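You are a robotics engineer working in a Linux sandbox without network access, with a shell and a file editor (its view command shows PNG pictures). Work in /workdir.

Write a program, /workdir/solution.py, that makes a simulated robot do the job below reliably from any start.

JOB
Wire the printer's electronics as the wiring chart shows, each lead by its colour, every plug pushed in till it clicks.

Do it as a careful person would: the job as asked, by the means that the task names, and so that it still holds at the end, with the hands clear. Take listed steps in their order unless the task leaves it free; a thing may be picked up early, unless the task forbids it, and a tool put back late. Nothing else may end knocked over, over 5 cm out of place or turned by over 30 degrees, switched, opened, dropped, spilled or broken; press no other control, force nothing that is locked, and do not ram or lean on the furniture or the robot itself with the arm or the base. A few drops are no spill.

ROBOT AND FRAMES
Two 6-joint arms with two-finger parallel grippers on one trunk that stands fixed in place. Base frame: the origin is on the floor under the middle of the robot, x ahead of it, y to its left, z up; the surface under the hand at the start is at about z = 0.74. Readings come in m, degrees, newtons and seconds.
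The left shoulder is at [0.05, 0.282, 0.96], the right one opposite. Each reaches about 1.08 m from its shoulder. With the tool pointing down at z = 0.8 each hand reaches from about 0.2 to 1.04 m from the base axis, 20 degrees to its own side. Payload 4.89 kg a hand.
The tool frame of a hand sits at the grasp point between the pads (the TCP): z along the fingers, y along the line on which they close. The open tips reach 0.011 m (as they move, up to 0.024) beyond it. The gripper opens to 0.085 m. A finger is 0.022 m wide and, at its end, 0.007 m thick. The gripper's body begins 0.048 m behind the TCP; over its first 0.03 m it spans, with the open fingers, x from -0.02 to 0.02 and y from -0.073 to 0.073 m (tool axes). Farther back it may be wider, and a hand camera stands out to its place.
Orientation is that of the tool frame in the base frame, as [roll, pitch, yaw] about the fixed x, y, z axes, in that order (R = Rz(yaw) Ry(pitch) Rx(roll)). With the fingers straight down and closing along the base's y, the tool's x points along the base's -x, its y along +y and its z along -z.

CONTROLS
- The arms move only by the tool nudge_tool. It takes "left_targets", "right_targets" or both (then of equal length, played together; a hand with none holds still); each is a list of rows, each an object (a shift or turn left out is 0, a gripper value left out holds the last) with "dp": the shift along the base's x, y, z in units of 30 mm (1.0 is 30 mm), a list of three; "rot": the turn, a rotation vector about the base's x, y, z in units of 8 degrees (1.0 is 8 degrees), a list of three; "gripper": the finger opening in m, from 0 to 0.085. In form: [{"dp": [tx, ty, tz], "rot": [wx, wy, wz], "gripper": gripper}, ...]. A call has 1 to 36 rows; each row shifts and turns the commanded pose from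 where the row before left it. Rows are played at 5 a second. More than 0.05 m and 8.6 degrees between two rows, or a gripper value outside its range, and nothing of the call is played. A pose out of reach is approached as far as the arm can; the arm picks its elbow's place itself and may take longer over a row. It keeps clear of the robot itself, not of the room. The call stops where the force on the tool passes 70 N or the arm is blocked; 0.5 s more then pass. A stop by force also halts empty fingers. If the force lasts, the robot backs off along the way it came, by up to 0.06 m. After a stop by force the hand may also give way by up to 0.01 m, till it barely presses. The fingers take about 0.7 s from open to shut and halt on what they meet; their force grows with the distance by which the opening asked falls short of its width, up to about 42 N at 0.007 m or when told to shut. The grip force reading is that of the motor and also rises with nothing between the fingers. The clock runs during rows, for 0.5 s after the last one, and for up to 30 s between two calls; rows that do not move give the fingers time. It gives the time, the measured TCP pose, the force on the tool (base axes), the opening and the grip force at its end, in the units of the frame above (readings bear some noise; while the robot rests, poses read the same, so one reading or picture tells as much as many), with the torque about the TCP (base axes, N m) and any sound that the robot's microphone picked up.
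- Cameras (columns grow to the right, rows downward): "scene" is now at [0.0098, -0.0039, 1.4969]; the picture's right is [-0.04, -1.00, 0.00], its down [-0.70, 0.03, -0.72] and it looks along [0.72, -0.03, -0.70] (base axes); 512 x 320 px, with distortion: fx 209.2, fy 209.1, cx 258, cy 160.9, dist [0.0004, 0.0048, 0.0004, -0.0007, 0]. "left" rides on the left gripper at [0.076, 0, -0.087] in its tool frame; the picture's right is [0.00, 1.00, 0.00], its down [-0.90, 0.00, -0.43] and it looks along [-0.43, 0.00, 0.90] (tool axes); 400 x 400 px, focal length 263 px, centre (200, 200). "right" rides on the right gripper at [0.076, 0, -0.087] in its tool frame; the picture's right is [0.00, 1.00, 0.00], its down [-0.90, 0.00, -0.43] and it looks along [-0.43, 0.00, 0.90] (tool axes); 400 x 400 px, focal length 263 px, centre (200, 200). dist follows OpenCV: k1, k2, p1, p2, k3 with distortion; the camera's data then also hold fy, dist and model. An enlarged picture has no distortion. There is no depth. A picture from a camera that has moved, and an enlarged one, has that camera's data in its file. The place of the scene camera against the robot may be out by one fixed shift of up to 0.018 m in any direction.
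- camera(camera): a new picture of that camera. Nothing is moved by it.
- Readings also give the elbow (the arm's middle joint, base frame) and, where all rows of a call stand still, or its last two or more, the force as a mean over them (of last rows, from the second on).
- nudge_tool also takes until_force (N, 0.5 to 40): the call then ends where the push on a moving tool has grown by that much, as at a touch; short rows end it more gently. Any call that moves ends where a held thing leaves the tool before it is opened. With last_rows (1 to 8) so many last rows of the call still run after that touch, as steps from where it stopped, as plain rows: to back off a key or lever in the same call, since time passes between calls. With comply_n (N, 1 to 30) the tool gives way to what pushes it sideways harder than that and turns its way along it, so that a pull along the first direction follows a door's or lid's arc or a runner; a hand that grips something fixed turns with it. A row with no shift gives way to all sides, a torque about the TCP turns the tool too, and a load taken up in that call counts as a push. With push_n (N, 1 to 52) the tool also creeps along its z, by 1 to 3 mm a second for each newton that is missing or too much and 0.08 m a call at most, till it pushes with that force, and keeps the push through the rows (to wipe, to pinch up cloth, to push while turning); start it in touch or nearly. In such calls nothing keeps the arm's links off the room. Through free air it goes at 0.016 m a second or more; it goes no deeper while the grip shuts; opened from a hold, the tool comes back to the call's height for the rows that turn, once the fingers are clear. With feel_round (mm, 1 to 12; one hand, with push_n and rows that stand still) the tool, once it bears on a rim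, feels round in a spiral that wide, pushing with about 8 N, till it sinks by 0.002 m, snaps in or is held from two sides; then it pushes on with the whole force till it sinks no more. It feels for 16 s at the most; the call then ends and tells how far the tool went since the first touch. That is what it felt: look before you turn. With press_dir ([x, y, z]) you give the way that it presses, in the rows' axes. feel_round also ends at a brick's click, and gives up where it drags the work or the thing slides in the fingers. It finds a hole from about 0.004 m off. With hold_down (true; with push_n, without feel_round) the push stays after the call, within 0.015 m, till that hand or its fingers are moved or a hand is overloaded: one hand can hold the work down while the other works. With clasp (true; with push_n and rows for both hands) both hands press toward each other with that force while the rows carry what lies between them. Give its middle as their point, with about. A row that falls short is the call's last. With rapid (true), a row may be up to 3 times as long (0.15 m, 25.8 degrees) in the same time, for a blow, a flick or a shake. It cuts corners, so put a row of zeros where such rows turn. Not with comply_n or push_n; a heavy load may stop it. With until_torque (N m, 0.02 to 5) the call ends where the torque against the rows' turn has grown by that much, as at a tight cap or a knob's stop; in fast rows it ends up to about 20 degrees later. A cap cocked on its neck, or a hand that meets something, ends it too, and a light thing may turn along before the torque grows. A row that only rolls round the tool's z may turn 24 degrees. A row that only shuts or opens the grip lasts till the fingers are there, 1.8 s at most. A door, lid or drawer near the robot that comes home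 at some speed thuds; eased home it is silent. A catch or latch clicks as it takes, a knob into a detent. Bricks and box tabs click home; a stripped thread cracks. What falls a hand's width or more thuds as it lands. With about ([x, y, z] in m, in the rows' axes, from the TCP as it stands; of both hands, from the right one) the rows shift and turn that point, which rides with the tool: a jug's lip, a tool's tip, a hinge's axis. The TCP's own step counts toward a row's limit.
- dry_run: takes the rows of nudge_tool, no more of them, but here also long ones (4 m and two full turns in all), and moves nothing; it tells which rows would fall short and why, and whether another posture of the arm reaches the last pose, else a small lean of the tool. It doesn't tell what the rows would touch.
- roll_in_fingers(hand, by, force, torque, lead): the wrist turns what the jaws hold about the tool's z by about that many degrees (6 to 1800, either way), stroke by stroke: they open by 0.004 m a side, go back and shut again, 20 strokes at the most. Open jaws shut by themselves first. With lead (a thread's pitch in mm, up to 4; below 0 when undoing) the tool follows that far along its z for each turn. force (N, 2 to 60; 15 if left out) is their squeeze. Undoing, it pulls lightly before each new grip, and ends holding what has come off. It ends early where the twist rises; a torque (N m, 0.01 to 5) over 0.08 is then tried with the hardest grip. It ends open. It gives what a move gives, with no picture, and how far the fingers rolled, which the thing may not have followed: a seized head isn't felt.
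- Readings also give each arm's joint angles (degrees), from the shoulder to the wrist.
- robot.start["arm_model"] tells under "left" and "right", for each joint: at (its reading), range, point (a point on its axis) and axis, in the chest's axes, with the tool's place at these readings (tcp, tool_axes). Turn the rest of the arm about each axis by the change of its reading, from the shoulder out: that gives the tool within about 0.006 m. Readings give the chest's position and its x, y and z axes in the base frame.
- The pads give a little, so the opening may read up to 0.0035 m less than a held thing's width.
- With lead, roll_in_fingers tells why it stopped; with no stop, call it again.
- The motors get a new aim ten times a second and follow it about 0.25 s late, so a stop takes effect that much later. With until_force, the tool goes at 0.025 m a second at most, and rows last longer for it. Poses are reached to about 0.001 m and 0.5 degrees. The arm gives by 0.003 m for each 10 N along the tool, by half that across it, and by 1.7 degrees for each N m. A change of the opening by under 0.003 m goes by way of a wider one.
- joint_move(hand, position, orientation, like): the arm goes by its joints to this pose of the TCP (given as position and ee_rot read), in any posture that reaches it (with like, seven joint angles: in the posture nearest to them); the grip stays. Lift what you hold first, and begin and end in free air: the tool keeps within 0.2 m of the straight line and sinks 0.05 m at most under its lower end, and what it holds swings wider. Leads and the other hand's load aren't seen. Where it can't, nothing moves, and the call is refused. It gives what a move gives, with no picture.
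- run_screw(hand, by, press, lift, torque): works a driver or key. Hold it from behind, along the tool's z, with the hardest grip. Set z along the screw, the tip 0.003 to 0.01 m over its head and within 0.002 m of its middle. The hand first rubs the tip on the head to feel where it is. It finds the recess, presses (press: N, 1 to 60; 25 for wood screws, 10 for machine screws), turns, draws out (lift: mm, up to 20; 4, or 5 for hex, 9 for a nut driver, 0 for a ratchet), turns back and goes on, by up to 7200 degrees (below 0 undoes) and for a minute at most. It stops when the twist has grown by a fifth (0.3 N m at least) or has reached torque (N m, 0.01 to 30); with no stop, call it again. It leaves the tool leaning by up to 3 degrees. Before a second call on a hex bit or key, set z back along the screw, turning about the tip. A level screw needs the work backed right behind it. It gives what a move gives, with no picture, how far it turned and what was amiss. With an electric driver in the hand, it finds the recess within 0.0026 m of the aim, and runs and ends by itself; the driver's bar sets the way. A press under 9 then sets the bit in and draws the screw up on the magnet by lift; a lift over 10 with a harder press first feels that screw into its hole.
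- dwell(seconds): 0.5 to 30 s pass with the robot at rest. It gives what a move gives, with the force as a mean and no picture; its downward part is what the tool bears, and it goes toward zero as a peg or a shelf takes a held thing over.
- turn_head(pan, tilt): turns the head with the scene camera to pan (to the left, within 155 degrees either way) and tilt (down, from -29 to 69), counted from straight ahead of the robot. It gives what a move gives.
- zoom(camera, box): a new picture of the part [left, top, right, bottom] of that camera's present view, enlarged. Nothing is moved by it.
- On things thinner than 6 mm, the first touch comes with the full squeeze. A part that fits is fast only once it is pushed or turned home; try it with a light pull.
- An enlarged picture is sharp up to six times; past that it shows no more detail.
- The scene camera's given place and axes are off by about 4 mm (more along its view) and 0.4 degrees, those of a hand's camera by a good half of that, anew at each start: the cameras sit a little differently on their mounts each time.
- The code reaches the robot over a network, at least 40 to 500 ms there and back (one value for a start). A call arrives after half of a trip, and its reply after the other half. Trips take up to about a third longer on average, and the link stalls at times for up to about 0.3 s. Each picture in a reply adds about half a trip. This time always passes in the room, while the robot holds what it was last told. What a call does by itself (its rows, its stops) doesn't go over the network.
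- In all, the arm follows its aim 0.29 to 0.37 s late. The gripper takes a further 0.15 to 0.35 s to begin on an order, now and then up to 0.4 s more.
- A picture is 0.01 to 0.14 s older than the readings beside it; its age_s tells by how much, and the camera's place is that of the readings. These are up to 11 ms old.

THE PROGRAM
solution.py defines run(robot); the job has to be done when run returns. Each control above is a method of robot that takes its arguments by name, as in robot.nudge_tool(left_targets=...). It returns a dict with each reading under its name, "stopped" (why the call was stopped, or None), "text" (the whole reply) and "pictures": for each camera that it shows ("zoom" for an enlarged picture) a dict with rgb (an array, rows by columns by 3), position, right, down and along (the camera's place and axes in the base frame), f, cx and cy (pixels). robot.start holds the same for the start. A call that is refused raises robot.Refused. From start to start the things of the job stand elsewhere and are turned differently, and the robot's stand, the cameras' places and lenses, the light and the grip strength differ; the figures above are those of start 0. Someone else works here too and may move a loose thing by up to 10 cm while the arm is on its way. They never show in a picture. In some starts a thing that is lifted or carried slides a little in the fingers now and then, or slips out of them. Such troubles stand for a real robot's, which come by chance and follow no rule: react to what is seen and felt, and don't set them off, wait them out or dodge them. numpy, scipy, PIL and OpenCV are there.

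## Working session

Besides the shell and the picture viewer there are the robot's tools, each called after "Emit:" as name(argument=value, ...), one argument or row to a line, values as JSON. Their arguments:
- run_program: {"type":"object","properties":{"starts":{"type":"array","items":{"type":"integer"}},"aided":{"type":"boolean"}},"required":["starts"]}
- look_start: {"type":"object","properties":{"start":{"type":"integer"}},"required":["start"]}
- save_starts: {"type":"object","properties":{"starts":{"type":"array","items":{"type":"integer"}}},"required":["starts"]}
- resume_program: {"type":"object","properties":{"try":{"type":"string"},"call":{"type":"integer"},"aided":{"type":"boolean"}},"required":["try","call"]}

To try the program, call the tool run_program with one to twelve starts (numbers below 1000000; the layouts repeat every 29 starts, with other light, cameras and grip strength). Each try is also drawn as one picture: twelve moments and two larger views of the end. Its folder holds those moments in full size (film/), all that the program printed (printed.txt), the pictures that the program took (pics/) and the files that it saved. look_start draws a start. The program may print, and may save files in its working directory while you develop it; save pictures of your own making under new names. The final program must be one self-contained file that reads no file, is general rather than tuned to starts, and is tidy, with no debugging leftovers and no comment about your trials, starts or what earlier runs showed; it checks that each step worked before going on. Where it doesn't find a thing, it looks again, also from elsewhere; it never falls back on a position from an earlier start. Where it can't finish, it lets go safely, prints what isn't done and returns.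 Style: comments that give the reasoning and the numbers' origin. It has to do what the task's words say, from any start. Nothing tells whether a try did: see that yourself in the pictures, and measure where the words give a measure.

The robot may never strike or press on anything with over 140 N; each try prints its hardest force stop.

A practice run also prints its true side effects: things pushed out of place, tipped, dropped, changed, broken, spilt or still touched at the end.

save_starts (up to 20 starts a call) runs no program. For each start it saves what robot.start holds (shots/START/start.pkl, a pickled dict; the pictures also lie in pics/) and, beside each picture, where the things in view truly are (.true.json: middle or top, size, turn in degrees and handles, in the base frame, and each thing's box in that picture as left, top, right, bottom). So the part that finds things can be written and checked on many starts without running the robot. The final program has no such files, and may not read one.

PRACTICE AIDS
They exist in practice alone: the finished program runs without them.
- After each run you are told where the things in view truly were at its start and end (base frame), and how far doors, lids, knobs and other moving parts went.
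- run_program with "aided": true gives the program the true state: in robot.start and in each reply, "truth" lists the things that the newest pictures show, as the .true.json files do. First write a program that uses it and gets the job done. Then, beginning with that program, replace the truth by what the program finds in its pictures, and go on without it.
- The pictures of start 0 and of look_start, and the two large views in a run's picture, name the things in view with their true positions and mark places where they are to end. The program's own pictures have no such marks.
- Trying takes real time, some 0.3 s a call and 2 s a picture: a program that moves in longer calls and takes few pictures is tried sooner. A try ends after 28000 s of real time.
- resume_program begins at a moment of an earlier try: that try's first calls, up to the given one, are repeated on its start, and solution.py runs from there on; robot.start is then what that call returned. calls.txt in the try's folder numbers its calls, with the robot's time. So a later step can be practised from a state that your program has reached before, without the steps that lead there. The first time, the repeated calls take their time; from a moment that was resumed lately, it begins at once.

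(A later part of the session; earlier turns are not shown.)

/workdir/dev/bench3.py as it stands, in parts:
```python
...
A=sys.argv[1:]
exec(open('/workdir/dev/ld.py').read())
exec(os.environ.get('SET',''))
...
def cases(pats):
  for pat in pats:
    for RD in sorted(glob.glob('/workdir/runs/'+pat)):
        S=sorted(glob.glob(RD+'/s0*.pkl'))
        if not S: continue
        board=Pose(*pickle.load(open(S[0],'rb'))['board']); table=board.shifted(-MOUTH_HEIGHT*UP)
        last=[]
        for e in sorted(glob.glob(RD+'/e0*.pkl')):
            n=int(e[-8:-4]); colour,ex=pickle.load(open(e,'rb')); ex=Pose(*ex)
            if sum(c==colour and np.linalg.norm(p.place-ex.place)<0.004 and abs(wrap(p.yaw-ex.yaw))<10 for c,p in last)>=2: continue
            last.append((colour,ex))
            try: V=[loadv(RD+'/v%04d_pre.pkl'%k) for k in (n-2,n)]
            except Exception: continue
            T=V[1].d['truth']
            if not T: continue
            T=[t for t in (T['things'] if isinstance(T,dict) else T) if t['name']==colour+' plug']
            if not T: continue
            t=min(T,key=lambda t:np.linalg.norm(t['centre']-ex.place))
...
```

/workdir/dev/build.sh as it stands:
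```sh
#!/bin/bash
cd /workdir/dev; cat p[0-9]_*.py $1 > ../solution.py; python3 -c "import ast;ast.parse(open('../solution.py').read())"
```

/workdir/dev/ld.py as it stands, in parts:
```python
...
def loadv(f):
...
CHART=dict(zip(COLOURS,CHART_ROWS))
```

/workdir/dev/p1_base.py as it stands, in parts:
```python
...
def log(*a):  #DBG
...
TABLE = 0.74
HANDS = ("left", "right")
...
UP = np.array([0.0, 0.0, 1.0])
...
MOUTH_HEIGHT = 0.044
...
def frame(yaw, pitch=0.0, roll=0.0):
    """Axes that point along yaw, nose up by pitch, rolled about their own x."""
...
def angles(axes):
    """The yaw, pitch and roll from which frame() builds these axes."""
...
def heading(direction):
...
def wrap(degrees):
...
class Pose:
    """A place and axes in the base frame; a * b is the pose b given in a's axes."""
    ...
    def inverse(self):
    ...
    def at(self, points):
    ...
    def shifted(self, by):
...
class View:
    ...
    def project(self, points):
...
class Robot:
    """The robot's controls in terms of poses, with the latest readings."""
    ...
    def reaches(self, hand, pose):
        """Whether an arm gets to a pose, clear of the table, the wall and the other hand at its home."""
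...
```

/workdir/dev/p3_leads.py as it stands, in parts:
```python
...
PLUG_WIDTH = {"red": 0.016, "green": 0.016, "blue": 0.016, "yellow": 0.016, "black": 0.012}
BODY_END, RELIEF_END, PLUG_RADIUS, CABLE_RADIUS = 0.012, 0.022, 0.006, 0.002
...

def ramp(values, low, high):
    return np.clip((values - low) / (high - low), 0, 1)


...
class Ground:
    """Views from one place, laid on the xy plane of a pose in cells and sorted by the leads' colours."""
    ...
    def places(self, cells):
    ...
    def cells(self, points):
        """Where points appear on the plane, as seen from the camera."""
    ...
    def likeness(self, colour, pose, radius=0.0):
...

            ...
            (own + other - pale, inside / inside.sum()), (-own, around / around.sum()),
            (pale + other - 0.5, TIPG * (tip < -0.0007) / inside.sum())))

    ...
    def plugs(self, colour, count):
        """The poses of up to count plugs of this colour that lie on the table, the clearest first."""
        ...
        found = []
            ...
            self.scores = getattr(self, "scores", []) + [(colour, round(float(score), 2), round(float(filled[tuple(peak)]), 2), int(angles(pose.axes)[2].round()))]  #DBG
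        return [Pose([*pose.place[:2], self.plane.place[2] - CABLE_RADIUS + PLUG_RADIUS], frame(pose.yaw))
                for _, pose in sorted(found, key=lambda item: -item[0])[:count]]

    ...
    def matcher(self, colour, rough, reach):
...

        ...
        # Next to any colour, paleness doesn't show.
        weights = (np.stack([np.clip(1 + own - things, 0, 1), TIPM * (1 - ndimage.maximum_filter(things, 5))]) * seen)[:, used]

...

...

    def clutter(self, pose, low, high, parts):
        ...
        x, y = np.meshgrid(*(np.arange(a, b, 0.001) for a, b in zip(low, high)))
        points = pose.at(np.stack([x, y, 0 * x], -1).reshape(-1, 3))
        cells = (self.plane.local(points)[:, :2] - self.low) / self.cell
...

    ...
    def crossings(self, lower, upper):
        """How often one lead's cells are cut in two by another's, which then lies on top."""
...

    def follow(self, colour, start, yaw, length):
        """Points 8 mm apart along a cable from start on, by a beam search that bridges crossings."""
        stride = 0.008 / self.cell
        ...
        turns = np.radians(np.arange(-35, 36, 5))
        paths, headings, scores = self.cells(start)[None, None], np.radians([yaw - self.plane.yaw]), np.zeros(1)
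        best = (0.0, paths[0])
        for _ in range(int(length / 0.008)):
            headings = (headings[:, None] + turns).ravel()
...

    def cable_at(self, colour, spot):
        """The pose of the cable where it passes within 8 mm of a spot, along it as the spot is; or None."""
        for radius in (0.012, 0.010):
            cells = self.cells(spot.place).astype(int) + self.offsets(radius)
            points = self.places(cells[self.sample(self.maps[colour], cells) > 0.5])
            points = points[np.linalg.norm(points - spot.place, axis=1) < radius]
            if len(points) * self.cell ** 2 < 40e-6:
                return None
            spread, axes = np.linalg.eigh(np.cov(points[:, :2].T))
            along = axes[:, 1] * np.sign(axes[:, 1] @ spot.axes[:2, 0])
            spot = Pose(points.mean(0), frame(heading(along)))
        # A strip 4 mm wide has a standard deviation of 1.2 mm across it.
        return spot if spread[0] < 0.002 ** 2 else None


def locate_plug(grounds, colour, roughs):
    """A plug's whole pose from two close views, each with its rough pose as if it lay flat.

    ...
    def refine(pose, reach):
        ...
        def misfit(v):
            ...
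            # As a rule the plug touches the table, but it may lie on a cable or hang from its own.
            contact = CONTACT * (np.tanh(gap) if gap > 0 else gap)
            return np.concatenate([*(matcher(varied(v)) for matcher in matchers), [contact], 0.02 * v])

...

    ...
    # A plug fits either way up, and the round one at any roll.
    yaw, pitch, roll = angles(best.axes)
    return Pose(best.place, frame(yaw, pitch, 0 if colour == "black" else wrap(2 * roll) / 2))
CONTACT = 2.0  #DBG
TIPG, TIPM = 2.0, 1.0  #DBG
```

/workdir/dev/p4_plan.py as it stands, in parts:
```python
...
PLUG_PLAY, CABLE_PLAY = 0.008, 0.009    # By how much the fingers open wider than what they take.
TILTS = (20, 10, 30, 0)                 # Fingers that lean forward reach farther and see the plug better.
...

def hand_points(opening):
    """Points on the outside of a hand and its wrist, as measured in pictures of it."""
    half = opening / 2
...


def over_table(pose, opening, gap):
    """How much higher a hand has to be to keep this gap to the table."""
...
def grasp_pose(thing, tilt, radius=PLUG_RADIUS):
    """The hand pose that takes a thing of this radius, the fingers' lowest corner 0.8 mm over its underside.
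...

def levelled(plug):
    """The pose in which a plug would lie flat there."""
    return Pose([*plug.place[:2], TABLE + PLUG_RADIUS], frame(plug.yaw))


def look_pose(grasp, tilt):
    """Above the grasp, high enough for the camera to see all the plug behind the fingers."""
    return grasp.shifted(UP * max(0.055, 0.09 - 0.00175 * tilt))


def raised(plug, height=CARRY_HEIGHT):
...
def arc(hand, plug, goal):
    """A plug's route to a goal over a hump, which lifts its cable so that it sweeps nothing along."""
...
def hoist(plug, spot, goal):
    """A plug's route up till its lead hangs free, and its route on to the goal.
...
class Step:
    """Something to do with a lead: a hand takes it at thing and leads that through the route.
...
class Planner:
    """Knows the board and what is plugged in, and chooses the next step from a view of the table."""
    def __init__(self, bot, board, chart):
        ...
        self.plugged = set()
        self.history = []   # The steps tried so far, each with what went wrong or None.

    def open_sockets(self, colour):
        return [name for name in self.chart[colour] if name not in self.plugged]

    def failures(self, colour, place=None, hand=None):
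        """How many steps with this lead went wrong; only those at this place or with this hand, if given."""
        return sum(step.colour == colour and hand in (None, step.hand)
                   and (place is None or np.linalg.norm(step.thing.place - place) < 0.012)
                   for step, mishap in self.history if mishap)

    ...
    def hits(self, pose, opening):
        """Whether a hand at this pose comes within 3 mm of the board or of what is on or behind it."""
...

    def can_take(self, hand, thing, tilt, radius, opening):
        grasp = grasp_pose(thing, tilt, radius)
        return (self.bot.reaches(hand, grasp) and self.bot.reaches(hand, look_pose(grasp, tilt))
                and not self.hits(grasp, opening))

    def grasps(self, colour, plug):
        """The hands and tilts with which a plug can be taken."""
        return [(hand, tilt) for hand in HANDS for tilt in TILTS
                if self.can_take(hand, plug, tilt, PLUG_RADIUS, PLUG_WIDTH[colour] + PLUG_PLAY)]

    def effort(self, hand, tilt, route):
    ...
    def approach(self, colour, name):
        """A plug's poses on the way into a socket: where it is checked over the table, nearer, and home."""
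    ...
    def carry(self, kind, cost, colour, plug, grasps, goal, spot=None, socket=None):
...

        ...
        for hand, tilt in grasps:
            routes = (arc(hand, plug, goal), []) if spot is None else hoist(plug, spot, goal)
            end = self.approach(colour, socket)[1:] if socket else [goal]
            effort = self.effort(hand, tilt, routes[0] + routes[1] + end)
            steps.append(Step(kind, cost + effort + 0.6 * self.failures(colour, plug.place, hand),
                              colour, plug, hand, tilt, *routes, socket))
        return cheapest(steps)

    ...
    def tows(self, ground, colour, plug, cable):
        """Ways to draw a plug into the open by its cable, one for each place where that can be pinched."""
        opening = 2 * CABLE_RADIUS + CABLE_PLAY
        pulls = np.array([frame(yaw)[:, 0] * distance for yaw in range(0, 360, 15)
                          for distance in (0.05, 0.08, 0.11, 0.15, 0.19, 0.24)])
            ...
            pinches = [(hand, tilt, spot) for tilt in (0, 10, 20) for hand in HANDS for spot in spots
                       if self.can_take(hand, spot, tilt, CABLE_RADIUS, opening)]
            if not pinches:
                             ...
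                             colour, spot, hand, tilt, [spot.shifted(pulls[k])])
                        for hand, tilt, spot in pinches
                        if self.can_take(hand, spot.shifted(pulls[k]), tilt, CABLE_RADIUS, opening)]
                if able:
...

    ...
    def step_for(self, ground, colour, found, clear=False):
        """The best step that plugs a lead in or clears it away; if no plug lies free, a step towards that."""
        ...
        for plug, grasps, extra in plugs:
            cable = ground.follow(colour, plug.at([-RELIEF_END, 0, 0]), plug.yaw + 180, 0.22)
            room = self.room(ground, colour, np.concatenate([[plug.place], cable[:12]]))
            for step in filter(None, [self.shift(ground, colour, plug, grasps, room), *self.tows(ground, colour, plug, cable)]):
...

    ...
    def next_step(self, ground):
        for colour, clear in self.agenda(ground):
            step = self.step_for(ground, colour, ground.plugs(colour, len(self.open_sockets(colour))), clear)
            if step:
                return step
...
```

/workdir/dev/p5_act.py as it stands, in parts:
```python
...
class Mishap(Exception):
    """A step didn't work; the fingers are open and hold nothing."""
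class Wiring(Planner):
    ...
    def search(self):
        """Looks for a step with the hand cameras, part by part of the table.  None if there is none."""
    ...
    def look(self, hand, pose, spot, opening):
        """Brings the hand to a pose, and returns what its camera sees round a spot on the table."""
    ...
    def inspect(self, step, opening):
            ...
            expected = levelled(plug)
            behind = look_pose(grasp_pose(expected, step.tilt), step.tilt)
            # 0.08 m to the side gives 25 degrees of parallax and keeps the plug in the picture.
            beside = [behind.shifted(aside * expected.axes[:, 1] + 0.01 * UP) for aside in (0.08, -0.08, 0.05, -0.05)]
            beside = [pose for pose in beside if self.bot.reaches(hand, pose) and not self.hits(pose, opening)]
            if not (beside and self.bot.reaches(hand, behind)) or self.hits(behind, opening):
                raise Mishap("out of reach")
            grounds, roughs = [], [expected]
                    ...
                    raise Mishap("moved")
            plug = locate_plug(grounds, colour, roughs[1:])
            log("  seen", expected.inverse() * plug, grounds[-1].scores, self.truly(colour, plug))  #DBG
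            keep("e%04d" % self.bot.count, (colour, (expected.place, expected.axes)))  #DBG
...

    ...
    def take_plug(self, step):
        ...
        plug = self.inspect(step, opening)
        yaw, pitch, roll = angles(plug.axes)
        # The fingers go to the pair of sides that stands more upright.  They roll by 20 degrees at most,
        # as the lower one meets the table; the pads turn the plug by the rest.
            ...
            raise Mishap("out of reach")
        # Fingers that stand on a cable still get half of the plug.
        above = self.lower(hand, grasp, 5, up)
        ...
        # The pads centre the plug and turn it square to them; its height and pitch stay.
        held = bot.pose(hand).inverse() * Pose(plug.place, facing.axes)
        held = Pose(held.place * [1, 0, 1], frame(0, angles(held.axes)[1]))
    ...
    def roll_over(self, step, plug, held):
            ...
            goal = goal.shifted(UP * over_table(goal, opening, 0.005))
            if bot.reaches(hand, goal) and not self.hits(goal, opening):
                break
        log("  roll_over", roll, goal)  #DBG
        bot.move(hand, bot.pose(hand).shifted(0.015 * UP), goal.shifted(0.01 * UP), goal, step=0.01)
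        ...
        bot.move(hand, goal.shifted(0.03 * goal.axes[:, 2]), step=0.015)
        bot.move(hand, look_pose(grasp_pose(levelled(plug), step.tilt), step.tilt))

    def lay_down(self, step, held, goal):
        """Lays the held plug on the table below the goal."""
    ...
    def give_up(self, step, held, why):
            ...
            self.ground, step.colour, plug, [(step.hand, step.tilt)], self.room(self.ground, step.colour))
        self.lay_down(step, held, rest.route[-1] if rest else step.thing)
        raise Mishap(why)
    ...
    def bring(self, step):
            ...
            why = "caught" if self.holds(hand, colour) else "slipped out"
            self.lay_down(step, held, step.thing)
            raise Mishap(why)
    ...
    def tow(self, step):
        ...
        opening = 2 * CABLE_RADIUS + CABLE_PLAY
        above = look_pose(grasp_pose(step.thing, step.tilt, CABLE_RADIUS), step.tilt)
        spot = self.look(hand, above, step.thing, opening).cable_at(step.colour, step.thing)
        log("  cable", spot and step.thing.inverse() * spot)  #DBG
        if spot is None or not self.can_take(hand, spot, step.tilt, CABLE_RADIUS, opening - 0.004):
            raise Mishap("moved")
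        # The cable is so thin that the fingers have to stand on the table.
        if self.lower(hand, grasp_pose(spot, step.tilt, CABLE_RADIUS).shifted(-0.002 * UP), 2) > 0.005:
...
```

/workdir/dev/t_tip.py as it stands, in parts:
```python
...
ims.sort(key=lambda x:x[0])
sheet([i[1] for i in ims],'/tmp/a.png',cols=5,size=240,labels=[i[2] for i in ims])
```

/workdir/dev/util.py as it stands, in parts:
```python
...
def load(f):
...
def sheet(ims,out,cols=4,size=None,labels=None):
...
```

```bash
cd /workdir/dev; python3 - <<'EOF'
s=open('p3_leads.py').read()
def rep(a,b,cnt=1):
    global s
    assert a in s,a
    s=s.replace(a,b,cnt)
rep('TIPG * (tip','2 * (tip'); rep('TIPM * (1 - ndimage.maximum_filter(things, 5))','1 - ndimage.maximum_filter(things, 5)')
rep('contact = CONTACT * (','contact = 2 * (')
s=s.replace('CONTACT = 2.0  #DBG\n','').replace('TIPG, TIPM = 2.0, 1.0  #DBG\n','')
rep('''    yaw, pitch, roll = angles(best.axes)
    return Pose(best.place, frame(yaw, pitch, 0 if colour == "black" else wrap(2 * roll) / 2))
''','''    yaw, pitch, roll = angles(best.axes)
    roll = 0 if colour == "black" else wrap(2 * roll) / 2
    # The fit is good to about 0.8 mm and 2 degrees; within that, the plug does lie flat.
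    if abs(pitch) < 2.5 and abs(roll) < 5 and best.place[2] < TABLE + PLUG_RADIUS + 0.0008:
        return levelled(best)
    return Pose(best.place, frame(yaw, pitch, roll))
''')
rep('''def ramp(values''','''def levelled(plug):
    """The pose in which a plug would lie flat there."""
    return Pose([*plug.place[:2], TABLE + PLUG_RADIUS], frame(plug.yaw))


def ramp(values''')
rep('''        return [Pose([*pose.place[:2], self.plane.place[2] - CABLE_RADIUS + PLUG_RADIUS], frame(pose.yaw))
                for _, pose in sorted(found, key=lambda item: -item[0])[:count]]''','''        return [levelled(pose) for _, pose in sorted(found, key=lambda item: -item[0])[:count]]''')
rep('''        points = pose.at(np.stack([x, y, 0 * x], -1).reshape(-1, 3))''','''        points = levelled(pose).at(np.stack([x, y, 0 * x], -1).reshape(-1, 3))''')
rep('''    def follow(self, colour, start, yaw, length):
        """Points 8 mm apart along a cable from start on, by a beam search that bridges crossings."""''','''    def follow(self, colour, start, yaws):
        """Points 8 mm apart along 0.22 m of a cable that leaves start at one of these headings.

        They come from a beam search, which bridges crossings."""''')
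rep('''        paths, headings, scores = self.cells(start)[None, None], np.radians([yaw - self.plane.yaw]), np.zeros(1)
''','''        headings, scores = np.radians(np.array(yaws) - self.plane.yaw), np.zeros(len(yaws))
        paths = np.tile(self.cells(start), (len(yaws), 1, 1))
''')
rep('for _ in range(int(length / 0.008)):','for _ in range(27):')
open('p3_leads.py','w').write(s)

s=open('p4_plan.py').read()
rep('''def levelled(plug):
    """The pose in which a plug would lie flat there."""
    return Pose([*plug.place[:2], TABLE + PLUG_RADIUS], frame(plug.yaw))


def look_pose(grasp, tilt):
    """Above the grasp, high enough for the camera to see all the plug behind the fingers."""
    return grasp.shifted(UP * max(0.055, 0.09 - 0.00175 * tilt))
''','''def facing(plug):
    """A plug's pose with the roll at which the fingers meet it; the pads turn it by the rest.

    They go to the pair of sides that stands more upright, and roll by 20 degrees at most,
    as the lower finger meets the table."""
    yaw, pitch, roll = angles(plug.axes)
    slant = wrap(4 * roll) / 4 if abs(roll) > 48 else roll
    return Pose(plug.place, frame(yaw, pitch, np.clip(slant, -20, 20)))


def plug_grasp(plug, tilt, opening):
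    """The hand pose that takes a plug however it lies, with the fingers off the table."""
    grasp, up = grasp_pose(facing(plug), tilt), facing(plug).axes[:, 2]
    return grasp.shifted(up * max(0, over_table(grasp, opening, 0.0008)) / up[2])


def look_pose(thing, tilt):
    """Above the grasp, high enough for the camera to see all the plug behind the fingers."""
    return grasp_pose(levelled(thing), tilt).shifted(UP * max(0.055, 0.09 - 0.00175 * tilt))
''')
rep('''def hand_points(opening):''','''@cache
def hand_points(opening):''')
rep('''        self.history = []   # The steps tried so far, each with what went wrong or None.
''','''        self.history = []       # The steps tried so far, each with what went wrong or None.
        self.inspected = {}     # By colour, a plug's pose as seen from close by, till its lead is moved.
''')
rep('''    def failures(self, colour, place=None, hand=None):
        """How many steps with this lead went wrong; only those at this place or with this hand, if given."""
        return sum(step.colour == colour and hand in (None, step.hand)
''','''    def failures(self, colour, place=None, hand=None, tilt=None):
        """How many steps with this lead went wrong; only those with this place, hand or tilt, if given."""
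        return sum(step.colour == colour and hand in (None, step.hand) and tilt in (None, step.tilt)
''')
rep('''    def can_take(self, hand, thing, tilt, radius, opening):
        grasp = grasp_pose(thing, tilt, radius)
        return (self.bot.reaches(hand, grasp) and self.bot.reaches(hand, look_pose(grasp, tilt))
                and not self.hits(grasp, opening))

    def grasps(self, colour, plug):
        """The hands and tilts with which a plug can be taken."""
        return [(hand, tilt) for hand in HANDS for tilt in TILTS
                if self.can_take(hand, plug, tilt, PLUG_RADIUS, PLUG_WIDTH[colour] + PLUG_PLAY)]
''','''    def gets_to(self, hand, opening, *poses):
        return all(self.bot.reaches(hand, pose) and not self.hits(pose, opening) for pose in poses)

    def can_pinch(self, hand, spot, tilt, opening=2 * CABLE_RADIUS + CABLE_PLAY):
        return self.gets_to(hand, opening, grasp_pose(spot, tilt, CABLE_RADIUS), look_pose(spot, tilt))

    def grasps(self, colour, plug):
        """The hands and tilts with which a plug can be taken."""
        opening = PLUG_WIDTH[colour] + PLUG_PLAY
        poses = {tilt: (plug_grasp(plug, tilt, opening), look_pose(plug, tilt)) for tilt in TILTS}
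        return [(hand, tilt) for hand in HANDS for tilt in TILTS if self.gets_to(hand, opening, *poses[tilt])]
''')
rep('''            routes = (arc(hand, plug, goal), []) if spot is None else hoist(plug, spot, goal)
            end = self.approach(colour, socket)[1:] if socket else [goal]
            effort = self.effort(hand, tilt, routes[0] + routes[1] + end)
            steps.append(Step(kind, cost + effort + 0.6 * self.failures(colour, plug.place, hand),
                              colour, plug, hand, tilt, *routes, socket))
''','''            routes = (arc(hand, levelled(plug), goal), []) if spot is None else hoist(levelled(plug), spot, goal)
            end = self.approach(colour, socket)[1:] if socket else [goal]
            effort = (self.effort(hand, tilt, routes[0] + routes[1] + end)
                      + 0.3 * (self.failures(colour, plug.place, hand) + self.failures(colour, plug.place, hand, tilt)))
            steps.append(Step(kind, cost + effort, colour, plug, hand, tilt, *routes, socket))
''')
rep('''        opening = 2 * CABLE_RADIUS + CABLE_PLAY
        pulls =''','''        pulls =''')
rep('if self.can_take(hand, spot, tilt, CABLE_RADIUS, opening)]','if self.can_pinch(hand, spot, tilt)]')
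rep('''                        for hand, tilt, spot in pinches
                        if self.can_take(hand, spot.shifted(pulls[k]), tilt, CABLE_RADIUS, opening)]''','''                        for hand, tilt, spot in pinches if self.can_pinch(hand, spot.shifted(pulls[k]), tilt)]''')
rep('''            cable = ground.follow(colour, plug.at([-RELIEF_END, 0, 0]), plug.yaw + 180, 0.22)
''','''            cable = ground.follow(colour, plug.at([-RELIEF_END, 0, 0]), [plug.yaw + 180])
            # A kinked cable may leave from under its plug, in any direction.
            if len(cable) < 10:
                cable = ground.follow(colour, plug.place, range(0, 360, 10))
''')
rep('''            step = self.step_for(ground, colour, ground.plugs(colour, len(self.open_sockets(colour))), clear)
''','''            # From afar, a plug that doesn't lie flat is seen up to 0.01 m off and at times reversed.
            known = self.inspected.get(colour)
            found = [known if known and np.linalg.norm((known.place - plug.place)[:2]) < 0.015 else plug
                     for plug in ground.plugs(colour, len(self.open_sockets(colour)))]
            step = self.step_for(ground, colour, found, clear)
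''')
open('p4_plan.py','w').write(s)

s=open('p5_act.py').read()
rep('''            behind = look_pose(grasp_pose(expected, step.tilt), step.tilt)
''','''            behind = look_pose(plug, step.tilt)
''')
rep('''            beside = [pose for pose in beside if self.bot.reaches(hand, pose) and not self.hits(pose, opening)]
            if not (beside and self.bot.reaches(hand, behind)) or self.hits(behind, opening):
''','''            beside = [pose for pose in beside if self.gets_to(hand, opening, pose, behind)]
            if not beside:
''')
rep('''            plug = locate_plug(grounds, colour, roughs[1:])
''','''            plug = self.inspected[colour] = locate_plug(grounds, colour, roughs[1:])
''')
a=s.index('        yaw, pitch, roll = angles(plug.axes)\n        # The fingers go'); b=s.index('        # Fingers that stand on a cable')
s=s[:a]+'''        grasp, up = plug_grasp(plug, step.tilt, opening), facing(plug).axes[:, 2]
        if not self.gets_to(hand, opening, grasp):
            raise Mishap("out of reach")
        del self.inspected[colour]
'''+s[b:]
rep('Pose(plug.place, facing.axes)','facing(plug)')
rep('''            if bot.reaches(hand, goal) and not self.hits(goal, opening):
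                break
        log("  roll_over"''','''            if self.gets_to(hand, opening, goal):
                break
        log("  roll_over"''')
rep('look_pose(grasp_pose(levelled(plug), step.tilt), step.tilt))','look_pose(plug, step.tilt))')
rep('''rest.route[-1] if rest else step.thing)''','''rest.route[-1] if rest else levelled(step.thing))''')
rep('''            self.lay_down(step, held, step.thing)''','''            self.lay_down(step, held, levelled(step.thing))''')
rep('''        above = look_pose(grasp_pose(step.thing, step.tilt, CABLE_RADIUS), step.tilt)
        spot = self.look(hand, above, step.thing, opening).cable_at(step.colour, step.thing)
''','''        spot = self.look(hand, look_pose(step.thing, step.tilt), step.thing, opening).cable_at(step.colour, step.thing)
''')
rep('''not self.can_take(hand, spot, step.tilt, CABLE_RADIUS, opening - 0.004):
            raise Mishap("moved")
''','''not self.can_pinch(hand, spot, step.tilt, opening - 0.004):
            raise Mishap("moved")
        self.inspected.pop(step.colour, None)
''')
open('p5_act.py','w').write(s)
EOF
grep -n "can_take\|look_pose\|follow(" p*.py sab.py; grep -h -B3 -A3 "cable None" ../runs/01[3-6]*/log.txt | cut -c1-200 | head -60; for d in ../runs/01[3-6]*; do echo $d $(grep -c "STEP.* tow" $d/log.txt) $(grep "RESULT tow" $d/log.txt | cut -d' ' -f4- | tr '\n' ,); done
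```

```text
p3_leads.py:270:    def follow(self, colour, start, yaws):
p4_plan.py:56:def look_pose(thing, tilt):
p4_plan.py:158:        return self.gets_to(hand, opening, grasp_pose(spot, tilt, CABLE_RADIUS), look_pose(spot, tilt))
p4_plan.py:163:        poses = {tilt: (plug_grasp(plug, tilt, opening), look_pose(plug, tilt)) for tilt in TILTS}
p4_plan.py:356:            cable = ground.follow(colour, plug.at([-RELIEF_END, 0, 0]), [plug.yaw + 180])
p4_plan.py:359:                cable = ground.follow(colour, plug.place, range(0, 360, 10))
p5_act.py:64:            behind = look_pose(plug, step.tilt)
p5_act.py:142:        bot.move(hand, look_pose(plug, step.tilt))
p5_act.py:269:        spot = self.look(hand, look_pose(step.thing, step.tilt), step.thing, opening).cable_at(step.colour, step.thing)
STEP #264 tow yellow right 0 cost 1.74 thing [-0.1425 -0.2239 0.0020 | -66.2 0.0 0.0] goal [-0.1990 -0.2805 0.0020 | -66.2 0.0 0.0] over () cpu 1.4
   #265 t=712.9 right 12 [0.7302 -0.2446 0.8532 | -66.0 -0.3 -0.3] F [-0.4 -0.3  1. ] open 0.0125  
   #266 picture right pre [143, 116, 267, 239] 
  cable None
RESULT tow yellow moved
   #267 t=716.9 right 13 [0.4591 -0.4583 1.2010 | -0.4 0.3 0.3] F [-0.4 -0.7  0. ] open 0.0125  
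   #268 picture scene survey [233, 128, 371, 214] 
--
STEP #336 tow yellow right 0 cost 1.81 thing [-0.2398 -0.1781 0.0020 | 85.9 0.0 0.0] goal [-0.1445 -0.2331 0.0020 | 85.9 0.0 0.0] over () cpu 2.0
   #337 t=869.3 right 12 [0.6307 -0.1961 0.8576 | 85.7 -0.1 0.0] F [-0.3 -1.3 -0.2] open 0.0128  
   #338 picture right pre [135, 111, 256, 233] 
  cable None
RESULT tow yellow moved
   #339 t=873.2 right 13 [0.4639 -0.4646 1.2003 | -0.1 0.0 0.2] F [-0.1 -0.8  0.1] open 0.0128  
   #340 picture scene survey [233, 128, 371, 214] 
--
STEP #341 tow yellow right 0 cost 1.88 thing [-0.2395 -0.1620 0.0020 | 83.5 0.0 0.0] goal [-0.1442 -0.2170 0.0020 | 83.5 0.0 0.0] over () cpu 1.8
   #342 t=879.3 right 12 [0.6342 -0.1849 0.8547 | 83.4 0.2 -0.0] F [ 0.7 -0.4  0. ] open 0.0128  
   #343 picture right pre [139, 117, 262, 239] 
  cable None
RESULT tow yellow moved
   #344 t=883.2 right 13 [0.4594 -0.4568 1.1980 | 0.4 -0.3 -0.1] F [ 0.5  0.3 -0.9] open 0.0128  
   #345 picture scene survey [233, 128, 371, 214] 
--
STEP #537 tow yellow right 0 cost 1.75 thing [-0.2741 -0.0109 0.0020 | 55.7 0.0 0.0] goal [-0.2534 -0.0882 0.0020 | 55.7 0.0 0.0] over () cpu 3.1
   #538 t=1328.5 right 14 [0.6005 -0.0314 0.8565 | 55.4 0.1 -0.2] F [ 0.3 -0.3  1. ] open 0.0133  
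   #539 picture right pre [141, 114, 263, 236] 
  cable None
RESULT tow yellow moved
   #540 t=1332.9 right 15 [0.4633 -0.4598 1.2000 | -0.0 0.1 0.3] F [ 0.5 -0.3 -0.6] open 0.0133  
   #541 picture scene survey [233, 128, 371, 214] 
--
STEP #572 tow yellow right 0 cost 1.73 thing [-0.2100 -0.1796 0.0020 | 64.1 0.0 0.0] goal [-0.1893 -0.2568 0.0020 | 64.1 0.0 0.0] over () cpu 2.3
   #573 t=1420.1 right 12 [0.6660 -0.2045 0.8546 | 64.1 -0.2 0.5] F [-1.   0.2  0.1] open 0.0127  
   #574 picture right pre [144, 119, 265, 241] 
  cable None
RESULT tow yellow moved
   #575 t=1424.3 right 13 [0.4563 -0.4595 1.2001 | -0.1 0.0 -0.3] F [-0.1 -0.6  0.3] open 0.0127  
   #576 picture scene survey [233, 128, 371, 214] 
--
STEP #577 tow yellow right 0 cost 1.80 thing [-0.2053 -0.1642 0.0020 | 79.3 0.0 0.0] goal [-0.1653 -0.2334 0.0020 | 79.3 0.0 0.0] over () cpu 2.3
   #578 t=1430.6 right 12 [0.6734 -0.1829 0.8575 | 79.2 0.1 0.1] F [-0.3 -0.1  0.5] open 0.0127  
   #579 picture right pre [145, 110, 267, 232] 
  cable None
RESULT tow yellow moved
   #580 t=1434.6 right 13 [0.4569 -0.4618 1.1985 | -0.0 0.1 -0.0] F [-0.4 -0.1  0. ] open 0.0127  
--
STEP #323 tow red left 0 cost 1.92 thing [-0.0932 0.1558 0.0020 | -36.8 0.0 0.0] goal [-0.1991 0.0496 0.0020 | -36.8 0.0 0.0] over () cpu 1.6
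   #324 t=830.7 left 11 [0.6773 0.2351 0.8521 | -36.8 -0.1 -0.0] F [-0.4 -0.2  0.2] open 0.0133  
   #325 picture left pre [146, 118, 267, 240] 
  cable None
RESULT tow red moved
   #326 t=834.4 left 12 [0.4602 0.3608 1.2018 | 0.0 0.1 0.0] F [ 1.2 -0.7  0.1] open 0.0133  
   #327 picture scene survey [219, 143, 396, 254] 
--
STEP #328 tow red left 0 cost 2.00 thing [-0.1051 0.1664 0.0020 | -44.3 0.0 0.0] goal [-0.1998 0.0017 0.0020 | -44.3 0.0 0.0] over () cpu 1.6
   #329 t=839.7 left 11 [0.6725 0.2486 0.8549 | -44.1 -0.2 -0.4] F [-0.7  0.4 -0.4] open 0.0133  
   #330 picture left pre [138, 113, 259, 234] 
  cable None
RESULT tow red moved
../runs/013_start0 0
../runs/013_start3 0
../runs/013_start5 0
../runs/013_start7 0
../runs/014_start1 13 moved,done,done,moved,moved,done,done,done,done,moved,done,moved,moved,
../runs/014_start14 3 done,done,done,
../runs/014_start17 6 done,done,moved,moved,done,done,
../runs/014_start19 3 done,done,done,
../runs/014_start2 19 moved,moved,done,done,done,moved,moved,moved,moved,done,moved,moved,moved,moved,moved,moved,moved,moved,blocked,
../runs/014_start4 1 done,
../runs/014_start6 4 done,moved,done,done,
../runs/014_start8 3 done,done,done,
../runs/015_start1 1 done,
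../runs/016_start10 2 done,done,
../runs/016_start11 1 done,
../runs/016_start2 3 moved,moved,done,
../runs/016_start9 1 done,
```

```bash
cd /workdir/dev; cat > t_tow.py <<'EOF'
import sys,re
A=sys.argv[1:]
exec(open('/workdir/dev/ld.py').read())
ims=[];labels=[]
for pat in A:
  for RD in sorted(glob.glob('/workdir/runs/'+pat)):
    board=Pose(*pickle.load(open(sorted(glob.glob(RD+'/s0*.pkl'))[0],'rb'))['board']); table=board.shifted(-MOUTH_HEIGHT*UP)
    L=open(RD+'/log.txt').read().split('\n')
    for i,l in enumerate(L):
        if l.startswith('STEP') and ' tow ' in l and any(x.startswith('RESULT tow') and 'moved' in x for x in L[i:i+6]):
            colour=l.split()[3]; v=[float(x) for x in re.search(r'thing \[(.*?)\]',l).group(1).replace('|','').split()]
            spot=table*Pose(v[:3],frame(v[3])); n=int(L[i+2].split()[0][1:])
            V=loadv(RD+'/v%04d_pre.pkl'%n)
            g=Ground([V],raised(spot,CABLE_RADIUS),[-0.06,-0.06],[0.06,0.06],0.0007,table)
            r=g.cable_at(colour,spot)
            im=V.rgb.copy(); cv2.circle(im,tuple(V.project(spot.place).astype(int)),4,(255,0,255),-1)
            if r: cv2.line(im,*[tuple(V.project(r.at([x,0,0])).astype(int)) for x in (-0.008,0.008)],(0,255,255),2)
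            ims.append(im); labels.append('%s %d %s %s'%(RD[-11:],n,colour,L[i+3][:30]))
sheet(ims,'/tmp/a.png',cols=4,labels=labels,size=300)
EOF
python3 t_tow.py 014_start17 014_start6 016_start2 014_start1
```

```text
(no output)
```

View /tmp/a.png

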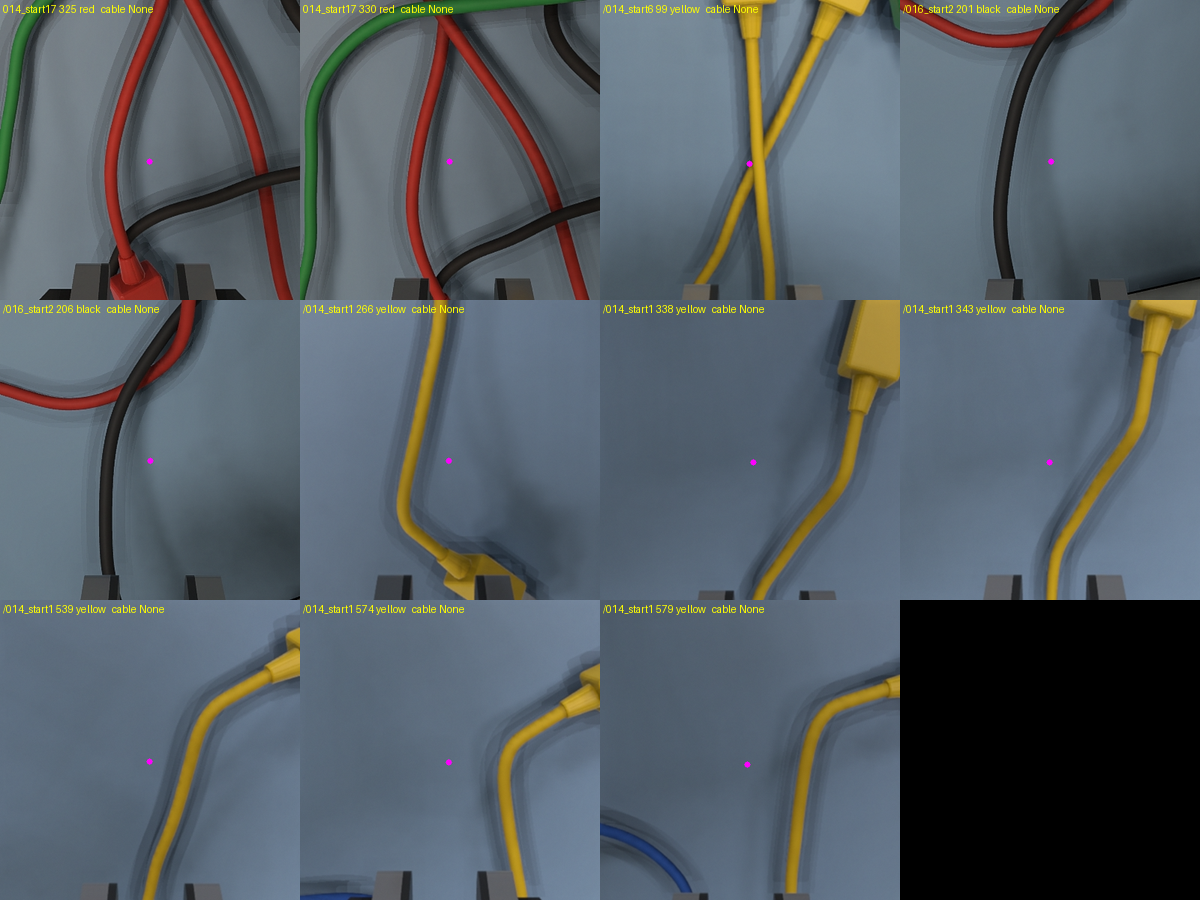

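```bash
cd /workdir/dev; python3 - <<'EOF'
def rep(a,b,cnt=1):
    global s
    assert a in s,a
    s=s.replace(a,b,cnt)
s=open('p3_leads.py').read()
a=s.index('    def cable_at('); b=s.index('def locate_plug')
s=s[:a]+'''    def cable_at(self, colour, spot):
        """The pose of the cable where it passes nearest to a spot, along it as the spot is; or None."""
        cable = self.places(np.argwhere(self.leads[colour] & (self.maps[colour] > 0.5)))
        distances = np.linalg.norm(cable - spot.place, axis=1)
        if distances.min(initial=1) > 0.03:
            return None
        points = cable[np.linalg.norm(cable - cable[np.argmin(distances)], axis=1) < 0.011]
        if len(points) * self.cell ** 2 < 40e-6:
            return None
        spread, axes = np.linalg.eigh(np.cov(points[:, :2].T))
        along = axes[:, 1] * np.sign(axes[:, 1] @ spot.axes[:2, 0])
        # A strip 4 mm wide has a standard deviation of 1.2 mm across it.
        return Pose(points.mean(0), frame(heading(along))) if spread[0] < 0.002 ** 2 else None


'''+s[b:]
open('p3_leads.py','w').write(s)
s=open('p5_act.py').read()
a=s.index('        spot = self.look(hand, look_pose(step.thing'); b=s.index('        self.inspected.pop(')
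s=s[:a]+'''        # A cable that arches over the table seems to lie to one side, except from right behind it.
        spot = step.thing
        for _ in range(3):
            expected = spot
            spot = self.look(hand, look_pose(expected, step.tilt), expected, opening).cable_at(step.colour, expected)
            log("  cable", spot and expected.inverse() * spot)  #DBG
            if spot is None or not self.can_pinch(hand, spot, step.tilt, opening - 0.004):
                raise Mishap("moved")
            if np.linalg.norm(spot.place - expected.place) < 0.005:
                break
'''+s[b:]
open('p5_act.py','w').write(s)
EOF
python3 t_tow.py 014_start17 014_start6 016_start2 014_start1; cat > t_plan.py <<'EOF'
import sys
A=sys.argv[1:]
exec(open('/workdir/dev/ld.py').read())
log=print
RD='/workdir/runs/'+A[0]; n=int(A[1])
s=pickle.load(open(RD+'/s%04d.pkl'%n,'rb')); board=Pose(*s['board'])
bot=Robot.__new__(Robot); bot.wall=float(os.environ.get('WALL',0.75))
P=Planner(bot,board,CHART); P.plugged=s['plugged']
views=[loadv(RD+'/v%04d_survey.pkl'%k) for k in (n-1,n)]
g=Ground(views, P.table.shifted(CABLE_RADIUS * UP), [-0.47, -0.6], [0.03, 0.62], 0.001, P.table)
exec(os.environ.get('SET',''))
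for i in range(int(A[2]) if len(A)>2 else 1):
    t0=time.time(); st=P.next_step(g)
    if not st: print(None); break
    print(st.kind,st.colour,st.hand,st.tilt,round(st.cost,2),P.table.inverse()*st.thing,st.socket or P.table.inverse()*(st.free_route or st.route)[-1],round(time.time()-t0,1))
    P.history.append((st,'x'))
EOF
grep -n "wall" p2_board.py; SET="P.inspected['green']=Pose([0.6661,0.2523,0.7546],frame(-112,18,-20))" python3 t_plan.py 016_start11 424 8
```

```text
127:    bot.wall = board.place[1] + 0.72Traceback (most recent call last):
  File "/workdir/dev/t_plan.py", line 6, in <module>
    s=pickle.load(open(RD+'/s%04d.pkl'%n,'rb')); board=Pose(*s['board'])
                  ~~~~^^^^^^^^^^^^^^^^^^^^^^^^
FileNotFoundError: [Errno 2] No such file or directory: '/workdir/runs/016_start11/s0424.pkl'
```

View /tmp/a.png

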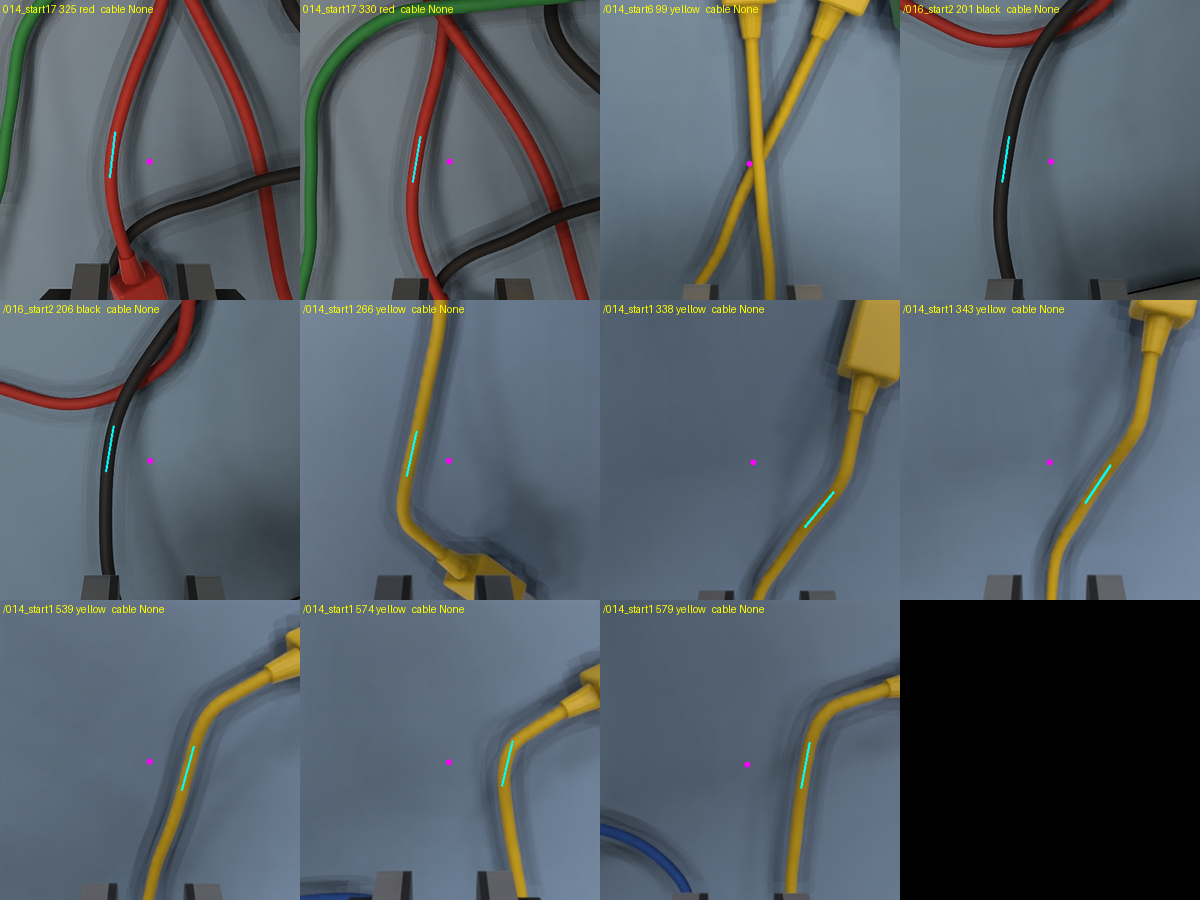

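```bash
cd /workdir/dev; ls ../runs/016_start11/s04*; sed -i 's/bot.wall=float.*/bot.wall=board.place[1]+0.72/' t_plan.py; SET="P.inspected['green']=Pose([0.6661,0.2523,0.7546],frame(-112,18,-20))" python3 t_plan.py 016_start11 $(ls ../runs/016_start11/s04* | sed -n 3p | grep -o '[0-9]*.pkl' | tr -d .pkl) 8 | grep -v agenda
```

```text
../runs/016_start11/s0421.pkl
../runs/016_start11/s0431.pkl
../runs/016_start11/s0441.pkl
../runs/016_start11/s0451.pkl
../runs/016_start11/s0461.pkl
../runs/016_start11/s0471.pkl
../runs/016_start11/s0481.pkl
../runs/016_start11/s0491.pkl
  plugs green [([-0.1085 0.2227 0.0147 | -112.0 18.0 -20.0], 0, 2.5)]
tow green left 10 1.93 [-0.0587 0.2161 0.0020 | -10.0 0.0 0.0] [-0.1540 0.2711 0.0020 | -10.0 0.0 0.0] 0.6
  plugs green [([-0.1085 0.2227 0.0147 | -112.0 18.0 -20.0], 0, 2.5)]
tow green left 10 2.53 [-0.0587 0.2161 0.0020 | -10.0 0.0 0.0] [-0.1540 0.2711 0.0020 | -10.0 0.0 0.0] 0.5
  plugs green [([-0.1085 0.2227 0.0147 | -112.0 18.0 -20.0], 0, 2.5)]
tow green left 10 3.13 [-0.0587 0.2161 0.0020 | -10.0 0.0 0.0] [-0.1540 0.2711 0.0020 | -10.0 0.0 0.0] 0.5
  plugs green [([-0.1085 0.2227 0.0147 | -112.0 18.0 -20.0], 0, 2.5)]
tow green left 10 3.73 [-0.0587 0.2161 0.0020 | -10.0 0.0 0.0] [-0.1540 0.2711 0.0020 | -10.0 0.0 0.0] 0.5
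  plugs green [([-0.1085 0.2227 0.0147 | -112.0 18.0 -20.0], 0, 2.5)]
tow green left 10 4.33 [-0.0587 0.2161 0.0020 | -10.0 0.0 0.0] [-0.1540 0.2711 0.0020 | -10.0 0.0 0.0] 0.6
  plugs green [([-0.1085 0.2227 0.0147 | -112.0 18.0 -20.0], 0, 2.5)]
tow green left 10 4.93 [-0.0587 0.2161 0.0020 | -10.0 0.0 0.0] [-0.1540 0.2711 0.0020 | -10.0 0.0 0.0] 0.5
  plugs green [([-0.1085 0.2227 0.0147 | -112.0 18.0 -20.0], 0, 2.5)]
tow green left 10 5.53 [-0.0587 0.2161 0.0020 | -10.0 0.0 0.0] [-0.1540 0.2711 0.0020 | -10.0 0.0 0.0] 0.6
  plugs green [([-0.1085 0.2227 0.0147 | -112.0 18.0 -20.0], 0, 2.5)]
tow green left 10 6.13 [-0.0587 0.2161 0.0020 | -10.0 0.0 0.0] [-0.1540 0.2711 0.0020 | -10.0 0.0 0.0] 0.6
```

```bash
cd /workdir/dev; ./build.sh
```

```text
(no output)
```

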